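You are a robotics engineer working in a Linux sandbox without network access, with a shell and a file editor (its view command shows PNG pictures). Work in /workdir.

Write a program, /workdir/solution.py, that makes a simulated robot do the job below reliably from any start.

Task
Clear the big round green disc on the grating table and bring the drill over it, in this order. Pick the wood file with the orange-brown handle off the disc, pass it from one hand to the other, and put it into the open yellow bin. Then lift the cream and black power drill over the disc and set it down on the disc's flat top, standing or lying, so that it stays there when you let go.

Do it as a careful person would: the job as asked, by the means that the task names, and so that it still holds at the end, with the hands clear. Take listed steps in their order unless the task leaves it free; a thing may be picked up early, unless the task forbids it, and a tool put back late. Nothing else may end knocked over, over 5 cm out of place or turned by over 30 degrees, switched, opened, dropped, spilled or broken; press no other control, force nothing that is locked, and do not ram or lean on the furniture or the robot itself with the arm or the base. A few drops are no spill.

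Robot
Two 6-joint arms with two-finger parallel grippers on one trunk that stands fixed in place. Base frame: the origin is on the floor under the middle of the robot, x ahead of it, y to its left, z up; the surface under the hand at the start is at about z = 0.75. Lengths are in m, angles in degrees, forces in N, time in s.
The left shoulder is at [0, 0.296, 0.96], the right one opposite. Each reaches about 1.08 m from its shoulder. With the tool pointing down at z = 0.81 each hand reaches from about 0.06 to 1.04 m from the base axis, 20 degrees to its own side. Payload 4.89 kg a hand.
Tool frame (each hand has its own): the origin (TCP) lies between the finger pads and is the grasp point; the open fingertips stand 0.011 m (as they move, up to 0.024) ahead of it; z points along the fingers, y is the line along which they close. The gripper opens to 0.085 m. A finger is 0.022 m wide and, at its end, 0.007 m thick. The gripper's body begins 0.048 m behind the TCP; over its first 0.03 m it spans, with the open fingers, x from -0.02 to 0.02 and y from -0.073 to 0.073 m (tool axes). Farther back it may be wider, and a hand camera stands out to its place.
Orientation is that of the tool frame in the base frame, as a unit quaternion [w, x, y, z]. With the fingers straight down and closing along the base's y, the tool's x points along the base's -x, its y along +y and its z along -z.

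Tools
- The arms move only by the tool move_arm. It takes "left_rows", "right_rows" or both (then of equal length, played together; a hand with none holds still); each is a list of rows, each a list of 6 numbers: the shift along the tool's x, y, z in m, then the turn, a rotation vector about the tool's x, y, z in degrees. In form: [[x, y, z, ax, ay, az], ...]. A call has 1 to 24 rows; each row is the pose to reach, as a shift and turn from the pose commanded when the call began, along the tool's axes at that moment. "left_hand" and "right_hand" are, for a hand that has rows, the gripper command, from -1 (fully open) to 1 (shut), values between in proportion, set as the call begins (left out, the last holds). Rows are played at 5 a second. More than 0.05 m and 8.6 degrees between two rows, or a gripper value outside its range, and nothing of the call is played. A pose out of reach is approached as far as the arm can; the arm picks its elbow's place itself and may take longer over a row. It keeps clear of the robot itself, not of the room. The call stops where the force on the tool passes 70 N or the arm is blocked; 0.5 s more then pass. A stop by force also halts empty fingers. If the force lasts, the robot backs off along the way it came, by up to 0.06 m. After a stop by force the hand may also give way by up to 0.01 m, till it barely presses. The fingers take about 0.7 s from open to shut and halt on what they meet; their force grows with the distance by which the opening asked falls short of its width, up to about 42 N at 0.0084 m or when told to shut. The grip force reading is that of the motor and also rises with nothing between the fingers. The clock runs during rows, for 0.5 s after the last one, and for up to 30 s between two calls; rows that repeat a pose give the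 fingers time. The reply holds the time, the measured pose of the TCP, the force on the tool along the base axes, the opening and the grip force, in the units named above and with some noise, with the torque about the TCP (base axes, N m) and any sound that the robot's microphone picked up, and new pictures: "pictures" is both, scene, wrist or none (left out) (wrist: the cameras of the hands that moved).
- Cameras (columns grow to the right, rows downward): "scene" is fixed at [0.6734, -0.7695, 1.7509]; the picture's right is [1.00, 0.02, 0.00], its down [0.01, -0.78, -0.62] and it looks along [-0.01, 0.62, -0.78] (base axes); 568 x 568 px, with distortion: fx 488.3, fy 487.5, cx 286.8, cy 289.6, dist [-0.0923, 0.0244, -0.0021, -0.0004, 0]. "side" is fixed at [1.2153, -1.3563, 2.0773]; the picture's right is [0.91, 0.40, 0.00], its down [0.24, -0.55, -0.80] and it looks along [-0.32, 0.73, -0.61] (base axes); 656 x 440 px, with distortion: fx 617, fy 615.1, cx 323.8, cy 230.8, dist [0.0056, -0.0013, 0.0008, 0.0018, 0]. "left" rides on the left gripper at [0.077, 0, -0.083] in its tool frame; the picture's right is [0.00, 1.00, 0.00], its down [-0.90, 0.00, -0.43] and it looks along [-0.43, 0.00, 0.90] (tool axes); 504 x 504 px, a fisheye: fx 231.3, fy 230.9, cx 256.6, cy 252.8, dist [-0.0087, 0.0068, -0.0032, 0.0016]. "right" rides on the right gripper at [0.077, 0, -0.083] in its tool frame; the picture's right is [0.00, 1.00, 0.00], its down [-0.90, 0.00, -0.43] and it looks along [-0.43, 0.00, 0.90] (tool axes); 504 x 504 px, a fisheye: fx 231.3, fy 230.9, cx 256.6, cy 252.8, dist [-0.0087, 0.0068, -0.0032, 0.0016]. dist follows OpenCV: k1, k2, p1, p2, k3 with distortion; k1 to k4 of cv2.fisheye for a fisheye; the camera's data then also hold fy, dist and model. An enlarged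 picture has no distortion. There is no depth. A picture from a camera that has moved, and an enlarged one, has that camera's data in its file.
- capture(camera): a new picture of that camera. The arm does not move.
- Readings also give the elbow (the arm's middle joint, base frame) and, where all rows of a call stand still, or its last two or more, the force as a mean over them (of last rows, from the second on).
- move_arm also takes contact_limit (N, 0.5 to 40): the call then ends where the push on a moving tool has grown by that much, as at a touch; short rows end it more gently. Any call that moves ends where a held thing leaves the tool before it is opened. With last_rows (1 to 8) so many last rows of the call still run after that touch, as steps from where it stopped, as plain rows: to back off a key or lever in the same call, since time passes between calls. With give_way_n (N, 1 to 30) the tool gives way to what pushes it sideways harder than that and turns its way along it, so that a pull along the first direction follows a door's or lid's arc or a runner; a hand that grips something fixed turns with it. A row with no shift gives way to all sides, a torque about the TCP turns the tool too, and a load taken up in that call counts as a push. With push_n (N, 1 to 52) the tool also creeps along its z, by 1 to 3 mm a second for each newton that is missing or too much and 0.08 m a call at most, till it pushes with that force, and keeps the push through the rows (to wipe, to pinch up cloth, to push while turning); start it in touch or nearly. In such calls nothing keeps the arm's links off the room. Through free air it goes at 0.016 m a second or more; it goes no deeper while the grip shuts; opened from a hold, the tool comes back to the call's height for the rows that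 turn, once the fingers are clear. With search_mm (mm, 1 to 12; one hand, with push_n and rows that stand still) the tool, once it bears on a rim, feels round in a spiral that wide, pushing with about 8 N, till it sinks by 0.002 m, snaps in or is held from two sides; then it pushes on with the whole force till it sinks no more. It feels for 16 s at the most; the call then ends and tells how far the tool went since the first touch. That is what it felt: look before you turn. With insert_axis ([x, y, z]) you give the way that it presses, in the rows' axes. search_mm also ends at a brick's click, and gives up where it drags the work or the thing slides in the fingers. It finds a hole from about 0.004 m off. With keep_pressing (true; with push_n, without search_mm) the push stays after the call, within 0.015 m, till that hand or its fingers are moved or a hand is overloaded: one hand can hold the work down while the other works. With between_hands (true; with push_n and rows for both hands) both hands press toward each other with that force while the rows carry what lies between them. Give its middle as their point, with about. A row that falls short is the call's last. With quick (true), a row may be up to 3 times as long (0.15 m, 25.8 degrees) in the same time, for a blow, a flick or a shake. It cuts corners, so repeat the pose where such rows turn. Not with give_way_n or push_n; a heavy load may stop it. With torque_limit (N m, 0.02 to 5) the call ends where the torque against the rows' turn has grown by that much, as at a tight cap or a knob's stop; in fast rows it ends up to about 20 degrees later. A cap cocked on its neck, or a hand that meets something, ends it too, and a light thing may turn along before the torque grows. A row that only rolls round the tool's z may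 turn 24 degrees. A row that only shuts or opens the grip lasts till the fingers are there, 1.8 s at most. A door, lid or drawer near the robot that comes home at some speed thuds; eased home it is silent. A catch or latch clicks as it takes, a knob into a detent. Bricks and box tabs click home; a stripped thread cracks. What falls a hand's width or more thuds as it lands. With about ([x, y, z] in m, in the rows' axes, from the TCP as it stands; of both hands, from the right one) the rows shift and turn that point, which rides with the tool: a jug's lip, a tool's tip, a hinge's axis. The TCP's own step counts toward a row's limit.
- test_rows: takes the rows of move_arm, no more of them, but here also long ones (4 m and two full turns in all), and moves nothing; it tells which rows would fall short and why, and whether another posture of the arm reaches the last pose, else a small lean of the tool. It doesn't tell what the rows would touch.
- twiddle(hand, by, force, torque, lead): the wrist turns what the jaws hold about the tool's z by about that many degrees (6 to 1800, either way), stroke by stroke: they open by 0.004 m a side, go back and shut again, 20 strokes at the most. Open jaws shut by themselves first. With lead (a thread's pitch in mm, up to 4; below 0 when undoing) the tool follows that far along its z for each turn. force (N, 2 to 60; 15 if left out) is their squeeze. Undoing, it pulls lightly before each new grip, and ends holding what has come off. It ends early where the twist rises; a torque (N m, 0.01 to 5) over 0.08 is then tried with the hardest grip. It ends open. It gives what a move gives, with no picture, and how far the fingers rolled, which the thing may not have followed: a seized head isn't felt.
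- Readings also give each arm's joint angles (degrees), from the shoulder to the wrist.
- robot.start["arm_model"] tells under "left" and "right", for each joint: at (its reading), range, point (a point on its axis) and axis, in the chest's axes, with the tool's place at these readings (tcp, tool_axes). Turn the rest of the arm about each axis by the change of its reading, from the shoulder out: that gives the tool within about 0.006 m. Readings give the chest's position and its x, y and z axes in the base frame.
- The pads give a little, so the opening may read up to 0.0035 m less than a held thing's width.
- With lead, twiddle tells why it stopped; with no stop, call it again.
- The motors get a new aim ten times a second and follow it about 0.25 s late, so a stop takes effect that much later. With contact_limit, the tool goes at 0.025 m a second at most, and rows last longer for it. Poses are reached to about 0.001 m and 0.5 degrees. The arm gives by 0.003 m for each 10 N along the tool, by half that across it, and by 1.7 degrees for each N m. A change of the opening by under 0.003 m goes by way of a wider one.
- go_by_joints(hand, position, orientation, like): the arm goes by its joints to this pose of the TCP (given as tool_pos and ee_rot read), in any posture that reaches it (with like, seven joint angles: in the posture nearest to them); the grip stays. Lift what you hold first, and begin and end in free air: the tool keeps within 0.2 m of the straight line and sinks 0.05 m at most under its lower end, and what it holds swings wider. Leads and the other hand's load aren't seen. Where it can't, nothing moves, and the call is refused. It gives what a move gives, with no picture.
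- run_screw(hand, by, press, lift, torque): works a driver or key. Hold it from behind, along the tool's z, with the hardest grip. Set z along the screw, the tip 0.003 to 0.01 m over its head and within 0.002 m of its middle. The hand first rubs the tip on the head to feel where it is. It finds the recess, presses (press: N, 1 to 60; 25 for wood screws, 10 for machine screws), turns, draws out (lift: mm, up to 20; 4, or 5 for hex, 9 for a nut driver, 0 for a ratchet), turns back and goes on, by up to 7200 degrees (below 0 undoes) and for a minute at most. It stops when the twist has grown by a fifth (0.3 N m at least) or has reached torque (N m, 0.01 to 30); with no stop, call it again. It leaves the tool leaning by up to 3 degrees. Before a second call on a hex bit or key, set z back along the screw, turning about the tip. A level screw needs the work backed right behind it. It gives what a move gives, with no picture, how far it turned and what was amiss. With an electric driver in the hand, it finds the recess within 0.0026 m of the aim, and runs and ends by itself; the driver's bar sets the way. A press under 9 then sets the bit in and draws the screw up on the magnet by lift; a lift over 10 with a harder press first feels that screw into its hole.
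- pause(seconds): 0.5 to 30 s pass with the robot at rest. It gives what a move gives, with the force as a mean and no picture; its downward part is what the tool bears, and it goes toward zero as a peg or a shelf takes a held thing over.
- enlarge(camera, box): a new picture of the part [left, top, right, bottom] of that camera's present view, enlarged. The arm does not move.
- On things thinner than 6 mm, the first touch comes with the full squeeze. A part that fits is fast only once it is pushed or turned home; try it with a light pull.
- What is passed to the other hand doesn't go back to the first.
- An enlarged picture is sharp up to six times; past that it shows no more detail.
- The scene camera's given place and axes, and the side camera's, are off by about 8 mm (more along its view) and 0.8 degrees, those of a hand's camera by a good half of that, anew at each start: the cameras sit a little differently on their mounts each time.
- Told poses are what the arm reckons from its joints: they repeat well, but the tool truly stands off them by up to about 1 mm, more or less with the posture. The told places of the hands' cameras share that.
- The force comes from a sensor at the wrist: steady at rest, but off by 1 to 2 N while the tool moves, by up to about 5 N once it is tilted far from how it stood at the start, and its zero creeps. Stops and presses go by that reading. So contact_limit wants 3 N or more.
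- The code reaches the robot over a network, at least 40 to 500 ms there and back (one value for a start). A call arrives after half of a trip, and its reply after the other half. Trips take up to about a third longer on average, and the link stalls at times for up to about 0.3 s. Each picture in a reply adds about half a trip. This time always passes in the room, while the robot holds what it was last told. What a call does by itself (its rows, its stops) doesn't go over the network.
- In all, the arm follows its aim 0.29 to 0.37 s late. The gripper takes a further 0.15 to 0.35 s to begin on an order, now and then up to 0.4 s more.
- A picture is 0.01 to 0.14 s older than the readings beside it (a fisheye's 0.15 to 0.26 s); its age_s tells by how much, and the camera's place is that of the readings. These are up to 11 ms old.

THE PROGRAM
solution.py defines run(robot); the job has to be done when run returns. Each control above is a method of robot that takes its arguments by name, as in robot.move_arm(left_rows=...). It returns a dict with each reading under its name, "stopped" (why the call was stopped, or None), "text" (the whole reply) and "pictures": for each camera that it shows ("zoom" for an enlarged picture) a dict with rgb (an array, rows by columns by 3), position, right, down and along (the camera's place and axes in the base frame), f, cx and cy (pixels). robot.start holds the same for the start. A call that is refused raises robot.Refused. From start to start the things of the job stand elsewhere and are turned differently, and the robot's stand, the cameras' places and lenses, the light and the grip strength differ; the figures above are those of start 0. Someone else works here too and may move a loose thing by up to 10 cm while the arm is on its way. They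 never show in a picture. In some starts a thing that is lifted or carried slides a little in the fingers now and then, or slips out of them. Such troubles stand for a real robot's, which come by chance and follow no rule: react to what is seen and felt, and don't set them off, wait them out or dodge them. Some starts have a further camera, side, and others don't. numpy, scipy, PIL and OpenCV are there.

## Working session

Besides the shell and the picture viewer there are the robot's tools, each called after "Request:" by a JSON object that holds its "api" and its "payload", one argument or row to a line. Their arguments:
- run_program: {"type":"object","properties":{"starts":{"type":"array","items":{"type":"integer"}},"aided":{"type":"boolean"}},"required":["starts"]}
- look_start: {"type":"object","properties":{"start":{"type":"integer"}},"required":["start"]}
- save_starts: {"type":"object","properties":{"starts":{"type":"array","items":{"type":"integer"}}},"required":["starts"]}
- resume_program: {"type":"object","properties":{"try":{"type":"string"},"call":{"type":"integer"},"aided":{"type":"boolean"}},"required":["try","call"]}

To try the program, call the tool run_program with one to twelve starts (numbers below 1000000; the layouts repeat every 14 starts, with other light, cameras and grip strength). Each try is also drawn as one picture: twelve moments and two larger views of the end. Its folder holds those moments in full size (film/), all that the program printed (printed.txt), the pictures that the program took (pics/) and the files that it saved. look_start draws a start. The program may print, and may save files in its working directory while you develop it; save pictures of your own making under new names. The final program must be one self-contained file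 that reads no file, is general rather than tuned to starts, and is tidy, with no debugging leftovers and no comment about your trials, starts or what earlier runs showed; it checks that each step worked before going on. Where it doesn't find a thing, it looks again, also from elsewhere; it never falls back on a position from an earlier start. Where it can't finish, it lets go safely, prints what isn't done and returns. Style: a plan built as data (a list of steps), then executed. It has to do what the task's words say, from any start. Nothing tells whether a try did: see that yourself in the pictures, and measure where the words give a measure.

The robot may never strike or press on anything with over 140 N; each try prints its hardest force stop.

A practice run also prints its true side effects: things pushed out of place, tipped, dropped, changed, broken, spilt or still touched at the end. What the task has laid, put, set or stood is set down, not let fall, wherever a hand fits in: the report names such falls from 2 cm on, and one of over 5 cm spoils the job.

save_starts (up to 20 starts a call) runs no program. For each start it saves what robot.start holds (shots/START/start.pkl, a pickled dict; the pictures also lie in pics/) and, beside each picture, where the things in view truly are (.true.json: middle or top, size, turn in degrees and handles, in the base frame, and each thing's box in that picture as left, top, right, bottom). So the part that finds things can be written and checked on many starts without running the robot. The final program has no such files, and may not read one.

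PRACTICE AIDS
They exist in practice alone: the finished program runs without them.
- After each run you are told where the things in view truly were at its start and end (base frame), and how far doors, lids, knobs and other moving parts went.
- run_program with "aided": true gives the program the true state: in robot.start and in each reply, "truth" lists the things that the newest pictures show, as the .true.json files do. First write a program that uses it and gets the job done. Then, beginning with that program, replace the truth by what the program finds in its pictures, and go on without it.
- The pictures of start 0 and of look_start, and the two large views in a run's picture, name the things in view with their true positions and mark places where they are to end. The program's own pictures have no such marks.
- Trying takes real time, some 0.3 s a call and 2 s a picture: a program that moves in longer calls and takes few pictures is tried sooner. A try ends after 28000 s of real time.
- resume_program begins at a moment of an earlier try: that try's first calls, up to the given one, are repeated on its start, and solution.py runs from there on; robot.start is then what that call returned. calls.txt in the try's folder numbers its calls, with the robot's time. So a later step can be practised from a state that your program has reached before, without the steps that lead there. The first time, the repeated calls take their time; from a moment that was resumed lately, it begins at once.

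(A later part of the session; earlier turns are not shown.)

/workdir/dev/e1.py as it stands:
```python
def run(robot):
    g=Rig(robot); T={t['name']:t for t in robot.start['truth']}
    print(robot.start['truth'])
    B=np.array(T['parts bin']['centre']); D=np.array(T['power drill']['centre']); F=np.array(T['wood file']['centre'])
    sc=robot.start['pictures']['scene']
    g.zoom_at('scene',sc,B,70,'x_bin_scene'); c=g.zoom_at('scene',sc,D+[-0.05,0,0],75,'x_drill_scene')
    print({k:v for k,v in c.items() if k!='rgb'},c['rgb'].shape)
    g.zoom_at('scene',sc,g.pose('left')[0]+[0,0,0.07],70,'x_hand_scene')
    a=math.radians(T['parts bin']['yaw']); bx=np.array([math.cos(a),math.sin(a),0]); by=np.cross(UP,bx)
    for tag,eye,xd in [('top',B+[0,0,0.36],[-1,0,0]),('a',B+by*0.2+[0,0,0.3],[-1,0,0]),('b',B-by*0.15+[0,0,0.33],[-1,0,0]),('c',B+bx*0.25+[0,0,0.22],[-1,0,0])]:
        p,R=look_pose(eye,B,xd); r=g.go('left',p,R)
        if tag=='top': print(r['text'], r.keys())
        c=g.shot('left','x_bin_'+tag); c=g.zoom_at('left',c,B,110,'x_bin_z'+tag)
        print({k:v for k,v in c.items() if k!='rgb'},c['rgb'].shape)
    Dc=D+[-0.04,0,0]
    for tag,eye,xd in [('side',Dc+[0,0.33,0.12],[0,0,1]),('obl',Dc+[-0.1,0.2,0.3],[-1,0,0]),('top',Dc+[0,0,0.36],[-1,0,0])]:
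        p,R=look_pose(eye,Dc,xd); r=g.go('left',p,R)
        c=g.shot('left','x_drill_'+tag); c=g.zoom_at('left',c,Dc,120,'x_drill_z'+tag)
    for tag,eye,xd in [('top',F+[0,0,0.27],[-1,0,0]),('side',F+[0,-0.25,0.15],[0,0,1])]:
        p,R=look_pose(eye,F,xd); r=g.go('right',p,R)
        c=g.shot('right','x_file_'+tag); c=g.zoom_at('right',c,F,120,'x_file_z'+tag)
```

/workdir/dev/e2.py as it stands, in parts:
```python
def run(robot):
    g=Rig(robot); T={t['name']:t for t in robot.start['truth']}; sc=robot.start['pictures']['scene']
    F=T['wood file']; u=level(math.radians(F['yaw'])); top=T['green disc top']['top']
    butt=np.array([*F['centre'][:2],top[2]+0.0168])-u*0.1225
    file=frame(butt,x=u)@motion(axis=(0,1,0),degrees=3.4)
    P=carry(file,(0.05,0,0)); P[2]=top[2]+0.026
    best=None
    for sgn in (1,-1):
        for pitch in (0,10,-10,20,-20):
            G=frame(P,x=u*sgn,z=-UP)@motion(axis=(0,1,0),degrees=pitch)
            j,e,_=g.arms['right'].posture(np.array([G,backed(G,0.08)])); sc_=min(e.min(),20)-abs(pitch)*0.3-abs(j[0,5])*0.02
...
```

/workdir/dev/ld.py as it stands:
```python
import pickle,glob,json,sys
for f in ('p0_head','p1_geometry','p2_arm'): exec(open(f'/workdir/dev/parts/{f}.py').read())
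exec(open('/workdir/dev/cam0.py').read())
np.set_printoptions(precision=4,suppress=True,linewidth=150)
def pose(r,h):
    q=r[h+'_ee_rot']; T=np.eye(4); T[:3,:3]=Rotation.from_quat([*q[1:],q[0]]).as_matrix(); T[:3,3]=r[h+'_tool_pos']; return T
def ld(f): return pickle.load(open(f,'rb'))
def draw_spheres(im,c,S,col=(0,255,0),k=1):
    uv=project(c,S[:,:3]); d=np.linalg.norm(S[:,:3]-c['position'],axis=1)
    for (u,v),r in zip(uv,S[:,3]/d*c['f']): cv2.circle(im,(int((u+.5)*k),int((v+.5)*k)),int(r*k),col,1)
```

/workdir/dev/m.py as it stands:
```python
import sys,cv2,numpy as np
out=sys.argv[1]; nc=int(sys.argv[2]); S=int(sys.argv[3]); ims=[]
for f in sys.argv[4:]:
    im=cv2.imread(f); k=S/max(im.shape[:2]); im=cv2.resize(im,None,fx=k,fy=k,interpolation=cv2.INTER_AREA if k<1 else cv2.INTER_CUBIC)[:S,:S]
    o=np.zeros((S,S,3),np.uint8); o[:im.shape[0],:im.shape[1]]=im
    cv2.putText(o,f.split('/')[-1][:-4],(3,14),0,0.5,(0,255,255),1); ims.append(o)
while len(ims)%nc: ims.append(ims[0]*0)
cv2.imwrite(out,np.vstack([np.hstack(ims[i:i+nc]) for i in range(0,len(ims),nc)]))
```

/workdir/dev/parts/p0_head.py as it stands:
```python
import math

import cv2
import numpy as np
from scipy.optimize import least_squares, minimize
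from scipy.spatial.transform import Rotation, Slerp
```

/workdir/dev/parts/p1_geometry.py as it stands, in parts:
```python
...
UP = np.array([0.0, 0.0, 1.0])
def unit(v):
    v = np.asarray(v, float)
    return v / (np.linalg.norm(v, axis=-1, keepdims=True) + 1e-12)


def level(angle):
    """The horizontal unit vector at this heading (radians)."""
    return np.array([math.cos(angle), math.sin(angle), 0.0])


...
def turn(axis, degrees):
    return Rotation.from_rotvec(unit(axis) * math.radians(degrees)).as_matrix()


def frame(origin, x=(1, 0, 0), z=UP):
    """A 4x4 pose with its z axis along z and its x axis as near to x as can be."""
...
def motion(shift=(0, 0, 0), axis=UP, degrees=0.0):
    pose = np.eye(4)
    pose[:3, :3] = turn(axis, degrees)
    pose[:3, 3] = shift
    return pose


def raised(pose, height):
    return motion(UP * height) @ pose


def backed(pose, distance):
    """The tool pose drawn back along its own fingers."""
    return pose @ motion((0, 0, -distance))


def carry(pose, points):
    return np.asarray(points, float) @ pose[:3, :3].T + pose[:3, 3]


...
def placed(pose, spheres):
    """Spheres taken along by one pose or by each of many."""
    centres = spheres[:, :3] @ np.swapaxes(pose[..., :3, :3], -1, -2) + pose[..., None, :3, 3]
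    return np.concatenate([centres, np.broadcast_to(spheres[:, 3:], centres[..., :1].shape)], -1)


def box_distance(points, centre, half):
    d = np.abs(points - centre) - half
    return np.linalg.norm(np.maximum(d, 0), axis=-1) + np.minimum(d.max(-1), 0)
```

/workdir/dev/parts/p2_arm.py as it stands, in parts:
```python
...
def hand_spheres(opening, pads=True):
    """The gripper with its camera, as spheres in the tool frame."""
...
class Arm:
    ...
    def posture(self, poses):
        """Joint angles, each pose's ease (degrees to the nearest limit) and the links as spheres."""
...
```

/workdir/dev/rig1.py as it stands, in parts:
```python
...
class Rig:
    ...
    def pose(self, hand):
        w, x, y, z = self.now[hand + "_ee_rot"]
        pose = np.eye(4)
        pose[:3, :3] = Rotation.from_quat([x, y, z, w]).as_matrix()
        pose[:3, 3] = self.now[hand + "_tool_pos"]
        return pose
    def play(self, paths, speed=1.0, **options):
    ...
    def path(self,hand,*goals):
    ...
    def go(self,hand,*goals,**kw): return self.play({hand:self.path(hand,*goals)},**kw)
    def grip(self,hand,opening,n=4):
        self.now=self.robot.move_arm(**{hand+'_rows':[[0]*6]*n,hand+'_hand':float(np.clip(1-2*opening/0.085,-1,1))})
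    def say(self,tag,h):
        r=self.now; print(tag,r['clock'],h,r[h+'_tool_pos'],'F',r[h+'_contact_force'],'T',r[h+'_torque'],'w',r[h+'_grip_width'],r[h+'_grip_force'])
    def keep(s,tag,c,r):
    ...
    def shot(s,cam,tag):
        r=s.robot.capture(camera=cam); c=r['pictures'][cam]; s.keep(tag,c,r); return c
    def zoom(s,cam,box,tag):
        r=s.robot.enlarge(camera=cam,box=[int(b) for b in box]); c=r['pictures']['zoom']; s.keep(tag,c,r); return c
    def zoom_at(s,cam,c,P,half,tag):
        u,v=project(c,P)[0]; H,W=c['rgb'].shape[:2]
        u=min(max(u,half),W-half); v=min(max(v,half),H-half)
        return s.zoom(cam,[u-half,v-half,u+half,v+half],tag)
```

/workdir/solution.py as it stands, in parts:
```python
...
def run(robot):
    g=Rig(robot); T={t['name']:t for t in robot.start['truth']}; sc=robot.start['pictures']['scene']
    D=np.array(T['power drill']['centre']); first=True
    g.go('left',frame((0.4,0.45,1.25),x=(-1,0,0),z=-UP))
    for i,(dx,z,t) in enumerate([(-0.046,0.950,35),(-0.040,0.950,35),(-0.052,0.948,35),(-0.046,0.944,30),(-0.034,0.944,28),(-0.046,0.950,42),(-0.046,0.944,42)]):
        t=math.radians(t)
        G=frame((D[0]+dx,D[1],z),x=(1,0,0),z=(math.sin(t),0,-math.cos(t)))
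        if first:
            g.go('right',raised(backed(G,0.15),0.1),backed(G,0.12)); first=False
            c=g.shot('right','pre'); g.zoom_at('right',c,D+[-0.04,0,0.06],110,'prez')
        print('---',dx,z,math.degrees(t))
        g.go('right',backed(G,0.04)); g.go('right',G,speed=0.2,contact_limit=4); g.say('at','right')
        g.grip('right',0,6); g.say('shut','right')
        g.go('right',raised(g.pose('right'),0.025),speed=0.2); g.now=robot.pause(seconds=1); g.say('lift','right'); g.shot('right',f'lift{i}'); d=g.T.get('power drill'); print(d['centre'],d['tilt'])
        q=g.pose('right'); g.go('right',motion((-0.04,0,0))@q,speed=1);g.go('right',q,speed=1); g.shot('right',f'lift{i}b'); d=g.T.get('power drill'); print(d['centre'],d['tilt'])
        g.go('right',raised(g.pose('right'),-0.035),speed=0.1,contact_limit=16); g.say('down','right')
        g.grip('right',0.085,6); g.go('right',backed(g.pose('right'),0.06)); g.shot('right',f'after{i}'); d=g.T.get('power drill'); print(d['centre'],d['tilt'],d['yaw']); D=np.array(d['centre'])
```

View /workdir/dev/m1.png

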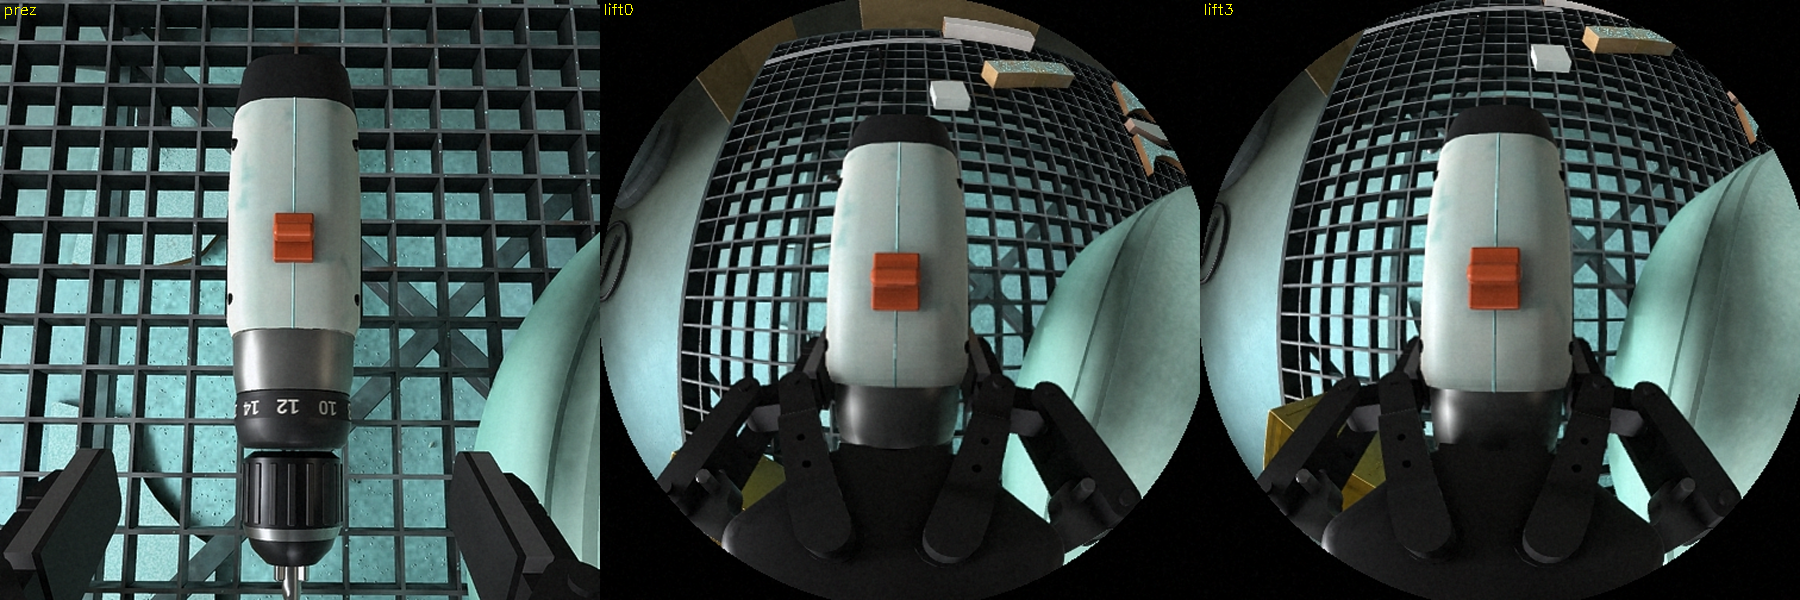

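```bash
cd /workdir; cat > dev/t3.py <<'E'
exec(open('dev/ld.py').read())
W=np.array([[0.073,0,0.0625,0.002,0.1175,0.0625],[-0.073,0,0.0625,0.002,0.1175,0.0625],[0,0.115,0.0625,0.075,0.0025,0.0625],[0,0.110,0.117,0.075,0.0075,0.008],[0,-0.115,0.036,0.075,0.0025,0.036]])
def clear(S): return (box_distance(S[...,None,:3],W[:,:3],W[:,3:]).min(-1)-S[...,3])
FS=np.array([[0.011,0,0,0.012],[0.03,0,0,0.015],[0.07,0,0,0.014],[0.243,0.007,0,0.003],[0.243,-0.007,0,0.003],[0.225,0.007,0,0.003],[0.225,-0.007,0,0.003]])
def fpose(x,y,yaw,slope,roll,h):
    # middle at x,y ; butt lowest point h over floor; blade on edge
    T=motion((x,y,0),UP,-90+yaw)@motion(axis=(0,1,0),degrees=-slope)@motion(axis=(1,0,0),degrees=roll+90)@motion((-0.1225,0,0))
    S=placed(T,FS); return raised(T,0.006+h-(S[:,2]-S[:,3]).min())
for s,pitch in [(0.135,0),(0.135,10),(0.14,15),(0.145,20),(0.15,20),(0.15,25),(0.155,30)]:
    tk=frame((s,0,0),x=(1,0,0),z=(0,-1,0))@motion(axis=(0,1,0),degrees=pitch)@motion((0,0,-0.012))
    H=hand_spheres(0.012)
    out=[]
    for slope,h in [(0,0),(4,0),(8,0),(12,0),(16,0),(20,0),(25,0),(25,0.02),(20,0.04),(20,0.08),(20,0.10)]:
        def f(p):
            T=fpose(p[0]/100,p[1]/100,p[2]*5,slope,p[3]*10,h); c=np.r_[clear(placed(T,FS)),clear(placed(T@tk,H))]
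            return np.log(np.exp(-c/0.0007).sum())*0.7+0.02*p[3]**2
        r=minimize(f,[0,0,5.5,0],method='Nelder-Mead',options=dict(initial_simplex=np.vstack([[0,0,5.5,0],[0,0,5.5,0]+np.eye(4)*0.5]))); p=r.x
        T=fpose(p[0]/100,p[1]/100,p[2]*5,slope,p[3]*10,h)
        out.append('%d/%d: f%.0f h%.0f'%(slope,h*1000,clear(placed(T,FS)).min()*1000,clear(placed(T@tk,H)).min()*1000))
        if (s,pitch)==(0.145,20): print('    ',slope,h,p*[10,10,5,10],(T@tk)[:3,2])
    print(s,pitch,' | '.join(out))
E
python3 dev/t3.py
```

```text
0.135 0 0/0: f4 h6 | 4/0: f5 h8 | 8/0: f5 h11 | 12/0: f6 h9 | 16/0: f8 h10 | 20/0: f13 h11 | 25/0: f17 h15 | 25/20: f27 h25 | 20/40: f34 h32 | 20/80: f56 h56 | 20/100: f56 h61
0.135 10 0/0: f5 h8 | 4/0: f5 h8 | 8/0: f5 h7 | 12/0: f6 h8 | 16/0: f8 h9 | 20/0: f11 h10 | 25/0: f19 h17 | 25/20: f24 h23 | 20/40: f31 h30 | 20/80: f56 h53 | 20/100: f56 h61
0.14 15 0/0: f5 h10 | 4/0: f5 h8 | 8/0: f5 h7 | 12/0: f6 h8 | 16/0: f8 h9 | 20/0: f29 h14 | 25/0: f17 h16 | 25/20: f23 h22 | 20/40: f30 h29 | 20/80: f56 h53 | 20/100: f56 h68
     0 0 [ 1.952  -0.3421 30.3464  0.0002] [ 0.1728 -0.2952 -0.9397]
     4 0 [ 1.9623 -0.3515 30.3095  1.0468] [ 0.2201 -0.3425 -0.9134]
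     8 0 [ 1.9928 -0.0963 30.3079 -1.4783] [ 0.216  -0.4175 -0.8826]
     12 0 [ 2.0412  0.1839 30.248  -4.5396] [ 0.2024 -0.4947 -0.8452]
     16 0 [ 2.235   0.0483 30.0055 -7.3083] [ 0.1894 -0.567  -0.8017]
     20 0 [  2.2416 -12.8083  28.7598 -10.2854] [ 0.1597 -0.6397 -0.7519]
     25 0 [ 25.2525 -60.0693  32.5802   5.5202] [ 0.4559 -0.5456 -0.7032]
     25 0.02 [ 11.6508 -60.7404  29.0697  -3.6925] [ 0.2903 -0.6467 -0.7053]
     20 0.04 [  7.0691 -52.0475  21.0247  -1.1979] [ 0.2123 -0.607  -0.7659]
     20 0.08 [  1.4834 -71.4002   1.3458   1.0756] [ 0.0327 -0.6421 -0.7659]
     20 0.1 [ -0.     -75.5357  -0.       9.6073] [ 0.1568 -0.6383 -0.7537]
0.145 20 0/0: f5 h11 | 4/0: f5 h7 | 8/0: f5 h7 | 12/0: f6 h8 | 16/0: f8 h9 | 20/0: f11 h10 | 25/0: f16 h15 | 25/20: f22 h21 | 20/40: f28 h27 | 20/80: f55 h52 | 20/100: f56 h61
0.15 20 0/0: f5 h8 | 4/0: f5 h10 | 8/0: f5 h8 | 12/0: f6 h8 | 16/0: f8 h9 | 20/0: f11 h10 | 25/0: f23 h14 | 25/20: f22 h22 | 20/40: f29 h28 | 20/80: f56 h53 | 20/100: f56 h63
0.15 25 0/0: f5 h10 | 4/0: f5 h7 | 8/0: f5 h7 | 12/0: f6 h8 | 16/0: f8 h8 | 20/0: f11 h10 | 25/0: f16 h14 | 25/20: f20 h19 | 20/40: f27 h26 | 20/80: f54 h51 | 20/100: f56 h67
0.155 30 0/0: f5 h10 | 4/0: f5 h7 | 8/0: f5 h7 | 12/0: f6 h8 | 16/0: f7 h7 | 20/0: f11 h12 | 25/0: f15 h14 | 25/20: f19 h18 | 20/40: f25 h24 | 20/80: f53 h50 | 20/100: f56 h64
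```

```bash
cd /workdir; cat > dev/t3.py <<'E'
exec(open('dev/ld.py').read())
W=np.array([[0.073,0,0.0625,0.002,0.1175,0.0625],[-0.073,0,0.0625,0.002,0.1175,0.0625],[0,0.115,0.0625,0.075,0.0025,0.0625],[0,0.110,0.117,0.075,0.0075,0.008],[0,-0.115,0.036,0.075,0.0025,0.036]])
def clear(S): return (box_distance(S[...,None,:3],W[:,:3],W[:,3:]).min(-1)-S[...,3])
FS=np.array([[0.011,0,0,0.012],[0.03,0,0,0.015],[0.07,0,0,0.014],[0.243,0.007,0,0.003],[0.243,-0.007,0,0.003],[0.225,0.007,0,0.003],[0.225,-0.007,0,0.003]])
def fpose(x,y,yaw,slope,roll,h,r0):
    T=motion((x,y,0),UP,90+yaw)@motion(axis=(0,1,0),degrees=slope)@motion(axis=(1,0,0),degrees=roll+r0)@motion((-0.1225,0,0))
    S=placed(T,FS); return raised(T,0.006+h-(S[:,2]-S[:,3]).min())
for s,pitch,r0,w in [(0.135,0,90,.012),(0.135,-8,90,.012),(0.135,8,90,.012),(0.145,0,90,.012),(0.095,10,0,.032),(0.095,20,0,.032),(0.07,30,0,.036)]:
    tk=frame((s,0,0),x=(-1,0,0),z=(0,-1,0) if r0 else (0,0,-1))@motion(axis=(0,1,0),degrees=pitch)@motion((0,0,-0.008))
    H=hand_spheres(w)
    out=[]
    for slope,h in [(0,0),(4,0),(8,0),(12,0),(16,0),(20,0)]:
        def f(p):
            T=fpose(p[0]/100,p[1]/100,p[2]*5,slope,p[3]*10,h,r0); c=np.r_[clear(placed(T,FS)),clear(placed(T@tk,H))]
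            return np.log(np.exp(-c/0.0007).sum())*0.7+0.02*p[3]**2+(p[0]**2+p[1]**2)*0.3
        r=minimize(f,[0,0,5.5,0],method='Nelder-Mead',options=dict(initial_simplex=np.vstack([[0,0,5.5,0],[0,0,5.5,0]+np.eye(4)*0.5]))); p=r.x
        T=fpose(p[0]/100,p[1]/100,p[2]*5,slope,p[3]*10,h,r0)
        out.append('%d: f%.0f h%.0f r%.0f'%(slope,clear(placed(T,FS)).min()*1000,clear(placed(T@tk,H)).min()*1000,p[3]*10))
        if (s,pitch)==(0.135,0): print('    ',slope,h,p*[10,10,5,10],(T@tk)[:3,2])
    print(s,pitch,' | '.join(out))
E
python3 dev/t3.py
```

```text
     0 0 [-1.6804  0.3251 30.2508  3.1723] [-0.0478 -0.0279 -0.9985]
     4 0 [-1.6574  0.0752 30.2994  5.4796] [-0.0474 -0.1081 -0.993 ]
     8 0 [-1.645  -0.1989 30.288   8.4052] [-0.0568 -0.1926 -0.9796]
     12 0 [-1.636  -0.4442 30.1923 11.3552] [-0.0677 -0.2752 -0.959 ]
     16 0 [ 0.4682 -1.7703 28.9921 11.182 ] [-0.0386 -0.3305 -0.943 ]
     20 0 [ -1.7481 -15.5886  28.3166  16.1508] [-0.089  -0.4212 -0.9026]
0.135 0 0: f5 h6 r3 | 4: f5 h6 r5 | 8: f5 h7 r8 | 12: f6 h8 r11 | 16: f7 h7 r11 | 20: f11 h10 r16
0.135 -8 0: f5 h6 r-1 | 4: f5 h6 r1 | 8: f5 h7 r4 | 12: f6 h8 r7 | 16: f8 h9 r11 | 20: f11 h10 r13
0.135 8 0: f4 h6 r7 | 4: f4 h6 r10 | 8: f4 h4 r9 | 12: f2 h3 r4 | 16: f2 h2 r1 | 20: f-3 h-4 r7
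0.145 0 0: f4 h6 r7 | 4: f4 h6 r9 | 8: f5 h5 r11 | 12: f4 h4 r8 | 16: f4 h4 r5 | 20: f-1 h-5 r2
0.095 10 0: f2 h6 r-9 | 4: f3 h5 r-2 | 8: f3 h7 r-1 | 12: f4 h8 r1 | 16: f6 h8 r3 | 20: f9 h8 r5
0.095 20 0: f2 h7 r-3 | 4: f3 h7 r3 | 8: f3 h7 r5 | 12: f4 h7 r6 | 16: f6 h8 r8 | 20: f8 h7 r10
0.07 30 0: f2 h6 r-10 | 4: f3 h8 r-4 | 8: f3 h8 r-2 | 12: f4 h8 r1 | 16: f6 h8 r2 | 20: f8 h7 r4
```

```bash
cd /workdir; cat > dev/e4.py <<'E'
class Done(Exception): pass
def run(robot):
    try: main(robot)
    except Done as e: print('ENDED',e)
def main(robot):
    g=Rig(robot); T={t['name']:t for t in robot.start['truth']}; sc=robot.start['pictures']['scene']
    def tr(tag):
        for n in ('wood file','parts bin','power drill'):
            if n in g.T:
                a,b=T[n],g.T[n]
                if n not in held and np.linalg.norm(np.subtract(a['centre'],b['centre']))>0.004: print('MOVED',tag,g.now['clock'],n,a['centre'],a['yaw'],'->',b['centre'],b['yaw'],b['tilt'])
                T[n]=b
    def look(h,tag,P=None,half=120):
        c=g.shot(h,tag); tr(tag)
        if P is not None: g.zoom_at(h,c,P,half,tag+'_z')
        return c
    def chk(stop,tag,h):
        if stop and 'as much as was asked' not in stop:
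            g.say('STOPPED '+tag,h); g.now=robot.pause(seconds=1.5); g.shot(h,'stop_hand'); a=dict(g.T); g.shot('scene','stop_scene'); a.update(g.T); print([(n,a[n]['centre'],a[n]['yaw'],a[n]['tilt']) for n in ('wood file','power drill') if n in a]); raise Done(tag)
    held=set()
    DOWN=lambda x,y,z:frame((x,y,z),x=(-1,0,0),z=-UP)
    g.play({'right':g.path('right',DOWN(0.62,-0.4,1.32)),'left':g.path('left',DOWN(0.62,0.2,1.27))})
    look('right','survey_r'); look('left','survey_l'); g.zoom('right',[130,200,380,450],'fingers_r')
    top=np.array(T['green disc top']['top'])
    for it in range(3):
        F=T['wood file']; u=level(math.radians(F['yaw']))
        butt=np.array([*F['centre'][:2],top[2]+0.0168])-u*0.1225
        file=frame(butt,x=u)@motion(axis=(0,1,0),degrees=3.4)
        P=carry(file,(0.05,0,0)); P[2]=top[2]+0.026
        best=None
        for sgn in (1,-1):
          for pitch in (0,10,-10,20,-20):
            for roll in (0,12,-12):
                G=frame(P,x=u*sgn,z=-UP)@motion(axis=(1,0,0),degrees=roll)@motion(axis=(0,1,0),degrees=pitch)
                j,e,_=g.arms['right'].posture(np.array([G,backed(G,0.09)])); sc_=min(e.min(),18)-abs(pitch)*0.3-abs(roll)*0.5+sgn*3
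                if best is None or sc_>best[0]: best=(sc_,G,sgn,pitch,roll)
        G=best[1]
        g.go('right',backed(G,0.09)); look('right','file_pre',carry(file,(0.1,0,0)),170)
        if np.linalg.norm(np.subtract(F['centre'],T['wood file']['centre']))<0.003: break
    print('grasp',best[2:])
    g.grip('right',0.055); g.go('right',backed(G,0.02)); look('right','file_near')
    g.go('right',raised(G,-0.012),speed=0.1,contact_limit=5)
    g.go('right',raised(g.pose('right'),0.005)); g.grip('right',0); g.say('shut','right')
    hold=np.linalg.inv(g.pose('right'))@file; held.add('wood file')
    if g.now['right_grip_width']<0.02: raise Done('missed')
    chk(g.go('right',raised(g.pose('right'),0.08),speed=0.6),'lift','right'); look('right','file_lift')
    def slid(tag,h,hold):
        if 'wood file' in g.T: print('  slide',tag,(np.linalg.inv(g.pose(h))@np.r_[g.T['wood file']['centre'],1])[:3]-carry(hold,(0.1225,0,0)),g.now[h+'_grip_width'])
    slid('lift','right',hold)
    best=None; spot=top+unit([0.06-top[0],0.42-top[1],0])*0.12+UP*0.14
    for yaw in range(0,360,15):
      for side in (1,-1):
        for roll in (-45,-30,30,45):
            H=frame(spot,x=level(math.radians(yaw)))@motion(axis=(1,0,0),degrees=roll)@motion((-0.11,0,0))
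            R=H@np.linalg.inv(hold); tk=frame((0.136,0,0),x=(-1,0,0),z=(0,side,0))@motion(axis=(0,1,0),degrees=-5)@motion((0,0,-0.008)); L=H@tk
            if L[2,2]>-0.3 or L[1,2]>-0.2: continue
            jr,er,sr=g.arms['right'].posture(R[None]); jl,el,sl=g.arms['left'].posture(np.array([L,backed(L,0.1)]))
            d=(np.linalg.norm(sr[0][:,None,:3]-sl[0][None,:,:3],axis=2)-sr[0][:,None,3]-sl[0][None,:,3]).min()
            s_=min(er.min(),el.min(),30)+min(d,0.12)*200-abs(jr[0,5]-g.now['right_joint angles'][6])*0.02
            if best is None or s_>best[0]: best=(s_,R,L,H,tk,yaw,side,roll,er,el,d)
    print('hand',best[5:]); R,L,H,tk=best[1:5]
    chk(g.play({'right':g.path('right',R),'left':g.path('left',backed(L,0.12))},speed=0.7),'present','right')
    look('right','pass_r'); slid('present','right',hold); look('left','pass_l',carry(H,(0.1,0,0)),140); g.zoom('left',[130,200,380,450],'fingers_l')
    g.grip('left',0.04); chk(g.go('left',L,speed=0.5),'take','left'); look('left','pass_at')
    g.grip('left',0,6); g.say('shut','left')
    if g.now['left_grip_width']<0.002: raise Done('missed pass')
    g.grip('right',0.06); g.go('right',backed(g.pose('right'),0.12)); hold=np.linalg.inv(tk)
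    look('left','held_l'); g.zoom('left',[100,60,420,380],'held_l_z'); slid('passed','left',hold)
    def inbin(Bp,k,slope,shift,h):
        X=Bp@motion((-0.0017*k,0,0),UP,90+30.2*k)@motion((-shift,0,0))@motion(axis=(0,1,0),degrees=slope)@motion(axis=(1,0,0),degrees=k*0.7*slope+90*np.sign(hold[2,1])*-1*0+rr)@motion((-0.1225,0,0))
        return raised(X,0.756+0.009+h-carry(X,(0.245,0,0))[2])@np.linalg.inv(hold)
    rr=90*np.sign(-tk[1,2]); first=True
    for it in range(3):
        B=T['parts bin']; Bp=motion([*B['centre'][:2],0.75],UP,B['yaw']); best=None
        for k in (1,-1):
            K=np.array([inbin(Bp,k,*a) for a in [(10,0.03,0.2),(20,0.035,0.10),(20,0.003,0.06),(18,0,0.003),(4,0,0.002)]])
            j,e,_=g.arms['left'].posture(K); s_=min(e.min(),40)-(100 if np.abs(np.diff(j[:,5])).max()>90 else 0)
            if best is None or s_>best[0]: best=(s_,K,k,e)
        K=best[1]
        if first:
            via=raised(K[0],1.13-K[0][2,3]); chk(g.play({'right':g.path('right',DOWN(0.55,-0.4,1.25)),'left':g.path('left',via)},speed=0.7),'carry','left'); look('left','bin_high',Bp[:3,3]+UP*0.06,130); slid('carried','left',hold); first=False
        chk(g.go('left',K[0],speed=0.7),'hover','left'); look('left','bin_hover'); slid('hover','left',hold)
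        if np.linalg.norm(np.subtract(B['centre'],T['parts bin']['centre']))<0.003: break
    print('bin',best[2:]); held.add('parts bin')
    st=g.go('left',*K[1:4],speed=0.4,contact_limit=4); chk(st,'insert','left'); g.say('in','left'); look('left','bin_in'); slid('in','left',hold)
    if not st: st=g.go('left',K[4],speed=0.2,contact_limit=4); chk(st,'flatten','left'); g.say('flat','left')
    look('left','bin_flat'); print(g.T.get('wood file'),g.T.get('parts bin'))
    g.grip('left',0.024); g.go('left',backed(g.pose('left'),0.08),speed=0.4); g.go('left',raised(g.pose('left'),0.15)); look('left','bin_done',Bp[:3,3],120); print(g.T.get('wood file'),g.T.get('parts bin'))
    g.grip('right',0.085); g.go('left',DOWN(0.42,0.5,1.25)); first=True
    for it in range(3):
        Dt=T['power drill']; D=np.array(Dt['centre']); f=level(math.radians(Dt['yaw']))
        for t in (30,33,36,39,42,45):
            z=-f*math.sin(math.radians(t))-UP*math.cos(math.radians(t)); G=frame((0,0,0),x=-f,z=z)
            G[:3,3]=D+f*0.0215+UP*(0.9405-D[2])-carry(G,(0.011,0,0.0194))
            j,e,_=g.arms['right'].posture(np.array([G,raised(G,0.03)]))
            if j[:,2].min()>15: break
        if first: g.go('right',raised(backed(G,0.17),0.1)); look('right','drill_far',D+f*0.03+UP*0.04,100); first=False
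        g.go('right',backed(G,0.10)); look('right','drill_pre',D+f*0.03+UP*0.06,130)
        if np.linalg.norm(D-T['power drill']['centre'])<0.003: break
    print('drill tilt',t,G[:3,3])
    g.go('right',backed(G,0.03)); g.go('right',G,speed=0.2,contact_limit=4); look('right','drill_at'); g.grip('right',0,6); g.say('shut','right'); held.add('power drill')
    d0=carry(np.linalg.inv(g.pose('right')),D)
    def dsl(tag):
        look('right',tag); d=g.T.get('power drill'); print('  dslide',tag,carry(np.linalg.inv(g.pose('right')),d['centre'])-d0,d['tilt'],g.now['right_grip_width'])
    chk(g.go('right',raised(g.pose('right'),0.02),speed=0.2),'dlift','right'); dsl('drill_lift')
    q=g.pose('right'); inw=unit([0.06-q[0,3],-0.42-q[1,3],0]); hi=motion(inw*0.10+UP*0.275)@q
    chk(g.go('right',hi,speed=0.5),'dhigh','right'); dsl('drill_high')
    over=hi.copy(); over[:3,:3]=turn(UP,-28)@hi[:3,:3]; over[:2,3]=top[:2]+[0.0,0.02]
    chk(g.go('right',over,speed=0.5),'dover','right'); dsl('drill_over')
    chk(g.go('right',raised(over,-0.05),speed=0.1,contact_limit=12),'ddown','right'); g.say('down','right'); g.go('right',raised(g.pose('right'),-0.003)); g.say('down','right'); dsl('drill_down')
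    g.grip('right',0.085,6); g.go('right',backed(g.pose('right'),0.12)); look('right','drill_end'); print(g.T.get('power drill'))
E
cat dev/parts/p0_head.py dev/parts/p1_geometry.py dev/parts/p2_arm.py dev/cam0.py dev/rig1.py dev/e4.py > solution.py
```

```text
(no output)
```

Request:
{"api": "run_program", "payload": {
  "starts": [0,1],
  "aided": true
}}

```text
start 0: the program ran to its end; ended at 115 s after 68 calls; force stops 0; side effects: none; picture: runs/006_start0/film.png
truly, at the start (base frame, m): wood file middle [0.855, -0.33, 1.012], turned 89.0 degrees; parts bin middle [0.598, 0.239, 0.812], turned -24.0 degrees; power drill middle [0.888, 0.058, 0.888], turned 180.0 degrees; green disc top top [0.714, -0.406, 0.997], turned 0.0 degrees; drill chuck middle [0.763, 0.058, 0.948], turned to 0.0 degrees (shut 0.0, open 360.0); drill torque collar middle [0.801, 0.058, 0.948], turned to 240.0 degrees (shut 0.0, open 240.0)
truly, at the end (base frame, m): wood file middle [0.599, 0.24, 0.767], turned 92.0 degrees; parts bin middle [0.597, 0.237, 0.812], turned -24.0 degrees; power drill middle [0.749, -0.406, 1.136], turned 152.0 degrees; green disc top top [0.714, -0.406, 0.997], turned 0.0 degrees; drill torque collar middle [0.673, -0.365, 1.195], turned to 240.0 degrees (shut 0.0, open 240.0); drill chuck middle [0.639, -0.347, 1.195], turned to -0.0 degrees (shut 0.0, open 360.0); drill speed switch middle [0.735, -0.398, 1.229], slid to 0.0 (shut 0.0, open 0.012); drill direction switch middle [0.738, -0.405, 1.163], slid to 0.005 (shut -0.005, open 0.005); drill trigger middle [0.722, -0.391, 1.145], slid to -0.0 (shut 0.0, open 0.009); battery release button middle [0.681, -0.369, 1.034], turned to -0.0 degrees (shut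 0.0, open 12.0); drill battery middle [0.733, -0.397, 1.023], turned 152.0 degrees; round green disc middle [0.715, -0.406, 0.888], turned 0.0 degrees
truly, parts that move: drill chuck turns from 0 (shut) to 360 (open) degrees: 0 at the start, 0 to 0 on the way, -0 at the end; drill torque collar turns from 0 (shut) to 240 (open) degrees: 240 at the start, 240 to 240 on the way, 240 at the end; drill speed switch slides from 0 (shut) to 12 (open) mm: 0 at the start, 0 to 0 on the way, 0 at the end; drill trigger slides from 0 (shut) to 9 (open) mm: -0 at the start, -0 to -0 on the way, -0 at the end; battery release button turns from 0 (shut) to 12 (open) degrees: -0 at the start, -0 to -0 on the way, -0 at the end; drill direction switch slides from -5 (shut) to 5 (open) mm: 5 at the start, 5 to 5 on the way, 5 at the end
and): the force on the tool changed by as much as was asked; the commanded pose now lies on the row's line, as far along as the tool got"]
shut 17.4 right [0.8543, -0.4027, 1.0224] F [0.3, 0.0, 0.1] T [-0.03, 0.04, -0.01] w 0.0292 42.0
  slide lift [ 0.0004  0.     -0.0058] 0.0292
hand (60, -1, 30, array([53.6964]), array([45.3727, 42.8565]), np.float64(0.1463138709576538))
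  slide present [-0.0002 -0.0002 -0.0047] 0.0292
shut 33.1 left [0.6474, -0.2862, 1.1428] F [5.1, -2.5, 1.6] T [-0.07, 0.62, 0.22] w 0.0053 39.6
  slide passed [ 0.0008 -0.0017 -0.0006] 0.0048
  slide carried [ 0.0017 -0.0022 -0.0013] 0.0048
  slide hover [ 0.0017 -0.002  -0.0016] 0.0048
bin (1, array([58.9331, 49.1405, 49.8514, 51.6626, 52.8636]))
in 57.3 left [0.5969, 0.2546, 0.8096] F [0.2, 0.1, 0.8] T [0.1, -0.01, 0.04] w 0.0048 39.4
  slide in [ 0.0025 -0.0018 -0.0017] 0.0048
flat 61.2 left [0.5955, 0.2537, 0.7825] F [-0.4, 0.2, 0.9] T [0.12, -0.07, 0.02] w 0.0048 39.4
{'name': 'wood file', 'centre': [0.599, 0.239, 0.776], 'size': [0.245, 0.03, 0.03], 'yaw': 92.0, 'tilt': 93, 'foot_top_z': [0.754, 0.798]} {'name': 'parts bin', 'centre': [0.597, 0.237, 0.812], 'size': [0.15, 0.235, 0.125], 'yaw': -24.0, 'tilt': 0, 'foot_top_z': [0.75, 0.875], 'handles': [[0.55, 0.133, 0.815]]}
{'name': 'wood file', 'centre': [0.599, 0.24, 0.767], 'size': [0.245, 0.03, 0.03], 'yaw': 92.0, 'tilt': 94, 'foot_top_z': [0.746, 0.787]} {'name': 'parts bin', 'centre': [0.597, 0.237, 0.812], 'size': [0.15, 0.235, 0.125], 'yaw': -24.0, 'tilt': 0, 'foot_top_z': [0.75, 0.875], 'handles': [[0.55, 0.133, 0.815]]}
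drill tilt 30 [0.8473 0.058  0.9518]
shut 91.5 right [0.8472, 0.0575, 0.952] F [1.0, -1.2, -0.8] T [0.04, 0.13, 0.01] w 0.0585 42.3
  dslide drill_lift [ 0.0012  0.0003 -0.001 ] 180 0.0585
  dslide drill_high [ 0.001   0.0004 -0.0006] 180 0.0585
  dslide drill_over [0.0001 0.0005 0.    ] 180 0.0585
   >> 107.3 ["stopped in row 15 (right hand): the force on the tool changed by as much as was asked; the commanded pose now lies on the row's line, as far along as the tool got"]
down 107.3 right [0.7134, -0.3862, 1.1997] F [1.6, -1.0, -12.9] T [0.06, 0.28, -0.09] w 0.0585 41.2
down 108.7 right [0.7131, -0.3867, 1.1996] F [2.6, -2.2, -7.8] T [0.14, 0.33, -0.08] w 0.0585 41.4
  dslide drill_down [-0.0002 -0.0002 -0.0006] 180 0.0585
{'name': 'power drill', 'centre': [0.749, -0.406, 1.136], 'size': [0.152, 0.07, 0.183], 'yaw': 152.0, 'tilt': 180, 'foot_top_z': [1.044, 1.227], 'handles': [[0.753, -0.407, 1.107]]}

start 1: the program ran to its end; ended at 117 s after 68 calls; force stops 0; side effects: none; picture: runs/006_start1/film.png
truly, at the start (base frame, m): wood file middle [0.716, -0.386, 1.012], turned 123.0 degrees; parts bin middle [0.644, 0.217, 0.812], turned -179.0 degrees; power drill middle [0.938, 0.058, 0.888], turned 180.0 degrees; green disc top top [0.764, -0.406, 0.997], turned 0.0 degrees
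truly, at the end (base frame, m): wood file middle [0.643, 0.214, 0.766], turned -62.0 degrees; parts bin middle [0.644, 0.218, 0.812], turned -179.0 degrees; power drill middle [0.799, -0.406, 1.136], turned 152.0 degrees; green disc top top [0.764, -0.406, 0.997], turned 0.0 degrees; drill torque collar middle [0.723, -0.364, 1.195], turned to 240.0 degrees (shut 0.0, open 240.0); drill chuck middle [0.689, -0.346, 1.195], turned to 0.0 degrees (shut 0.0, open 360.0); drill speed switch middle [0.785, -0.398, 1.229], slid to 0.0 (shut 0.0, open 0.012); drill direction switch middle [0.788, -0.405, 1.163], slid to 0.005 (shut -0.005, open 0.005); drill trigger middle [0.772, -0.391, 1.145], slid to -0.0 (shut 0.0, open 0.009); drill battery middle [0.783, -0.397, 1.023], turned 152.0 degrees; round green disc middle [0.765, -0.406, 0.888], turned 0.0 degrees
truly, parts that move: drill chuck turns from 0 (shut) to 360 (open) degrees: 0 at the start, 0 to 0 on the way, 0 at the end; drill torque collar turns from 0 (shut) to 240 (open) degrees: 240 at the start, 240 to 240 on the way, 240 at the end; drill speed switch slides from 0 (shut) to 12 (open) mm: 0 at the start, 0 to 0 on the way, 0 at the end; drill trigger slides from 0 (shut) to 9 (open) mm: -0 at the start, -0 to -0 on the way, -0 at the end; drill direction switch slides from -5 (shut) to 5 (open) mm: 5 at the start, 5 to 5 on the way, 5 at the end; battery release button turns from 0 (shut) to 12 (open) degrees: -0 at the start, -0 to -0 on the way, -0 at the end
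5] F [0.6, -0.5, 0.0] T [0.23, 0.16, -0.02] w 0.0293 36.5
  slide lift [ 0.0004  0.0001 -0.0055] 0.0293
hand (60, -1, 30, array([46.9048]), array([47.4456, 45.2647]), np.float64(0.13996728250500928))
  slide present [ 0.0008  0.     -0.006 ] 0.0293
shut 31.8 left [0.6935, -0.2891, 1.1422] F [0.6, -3.7, 1.2] T [-0.18, 0.16, 0.47] w 0.0056 33.3
  low ease right -2.009110811223337 [-14.4621  49.9284  -0.0091  23.3865  79.0102 103.6682]
   >> 36.9 ['right hand out of reach, approached as far as the arm can: row 4 (row 4: joint 3 at its end (1 is at the shoulder); short by 0.005 m and 0.0 degrees)']
  slide passed [-0.0005 -0.0016  0.0003] 0.0048
  low ease right 2.5580716832698824 [-14.3126  48.3819   4.5581  25.4069  78.7939 103.6483]
  slide carried [-0.0008 -0.0015 -0.    ] 0.0048
  slide hover [-0.0007 -0.0015  0.0001] 0.0048
bin (1, array([56.7304, 44.7385, 44.7573, 47.0945, 60.8077]))
in 57.1 left [0.6515, 0.2037, 0.8088] F [-0.2, -0.5, 0.4] T [-0.03, -0.07, 0.0] w 0.0048 32.8
  slide in [-0.0008 -0.0009  0.    ] 0.0048
flat 61.1 left [0.652, 0.2056, 0.7831] F [0.2, -0.6, -0.4] T [-0.01, -0.03, 0.01] w 0.0048 33.4
{'name': 'wood file', 'centre': [0.645, 0.216, 0.776], 'size': [0.245, 0.03, 0.03], 'yaw': -64.0, 'tilt': 93, 'foot_top_z': [0.753, 0.799]} {'name': 'parts bin', 'centre': [0.644, 0.218, 0.812], 'size': [0.15, 0.235, 0.125], 'yaw': -179.0, 'tilt': 0, 'foot_top_z': [0.75, 0.875], 'handles': [[0.642, 0.333, 0.815]]}
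{'name': 'wood file', 'centre': [0.643, 0.214, 0.766], 'size': [0.245, 0.03, 0.03], 'yaw': -62.0, 'tilt': 112, 'foot_top_z': [0.74, 0.791]} {'name': 'parts bin', 'centre': [0.644, 0.218, 0.812], 'size': [0.15, 0.235, 0.125], 'yaw': -179.0, 'tilt': 0, 'foot_top_z': [0.75, 0.875], 'handles': [[0.642, 0.333, 0.815]]}
drill tilt 30 [0.8973 0.058  0.9518]
shut 91.4 right [0.8972, 0.058, 0.9526] F [0.3, -2.0, 1.2] T [0.3, 0.19, 0.21] w 0.0583 35.5
  dslide drill_lift [ 0.0009  0.0005 -0.0001] 180 0.0583
  dslide drill_high [ 0.0014 -0.0001 -0.0003] 180 0.0583
  dslide drill_over [-0.0002  0.0002 -0.0004] 180 0.0583
down 108.0 right [0.7634, -0.3859, 1.1999] F [0.4, -3.1, -9.7] T [0.48, 0.28, 0.14] w 0.0583 35.8
down 109.3 right [0.7633, -0.386, 1.1998] F [0.4, -4.8, -0.9] T [0.5, 0.27, 0.18] w 0.0583 35.6
  dslide drill_down [-0.0001 -0.0003 -0.0009] 180 0.0583
{'name': 'power drill', 'centre': [0.799, -0.406, 1.136], 'size': [0.152, 0.07, 0.183], 'yaw': 152.0, 'tilt': 180, 'foot_top_z': [1.044, 1.227], 'handles': [[0.803, -0.407, 1.107]]}
```

```bash
cd /workdir; cat > dev/quiet.py <<'E'
import builtins
_log=open('log.txt','w')
def print(*a,**k):
    builtins.print(*a,file=_log,flush=True)
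    if a and str(a[0]).startswith(('MOVED','STOPPED','ENDED','!')): builtins.print(*a)
E
cat dev/quiet.py dev/parts/p0_head.py dev/parts/p1_geometry.py dev/parts/p2_arm.py dev/cam0.py dev/rig1.py dev/e4.py > solution.py; cd runs/006_start0; python3 ../../dev/m.py ../../dev/m1.png 4 450 survey_r.png survey_l.png fingers_r.png fingers_l.png pass_l.png held_l.png bin_high.png bin_hover.png bin_flat.png bin_done.png drill_far.png drill_end.png
```

```text
(no output)
```

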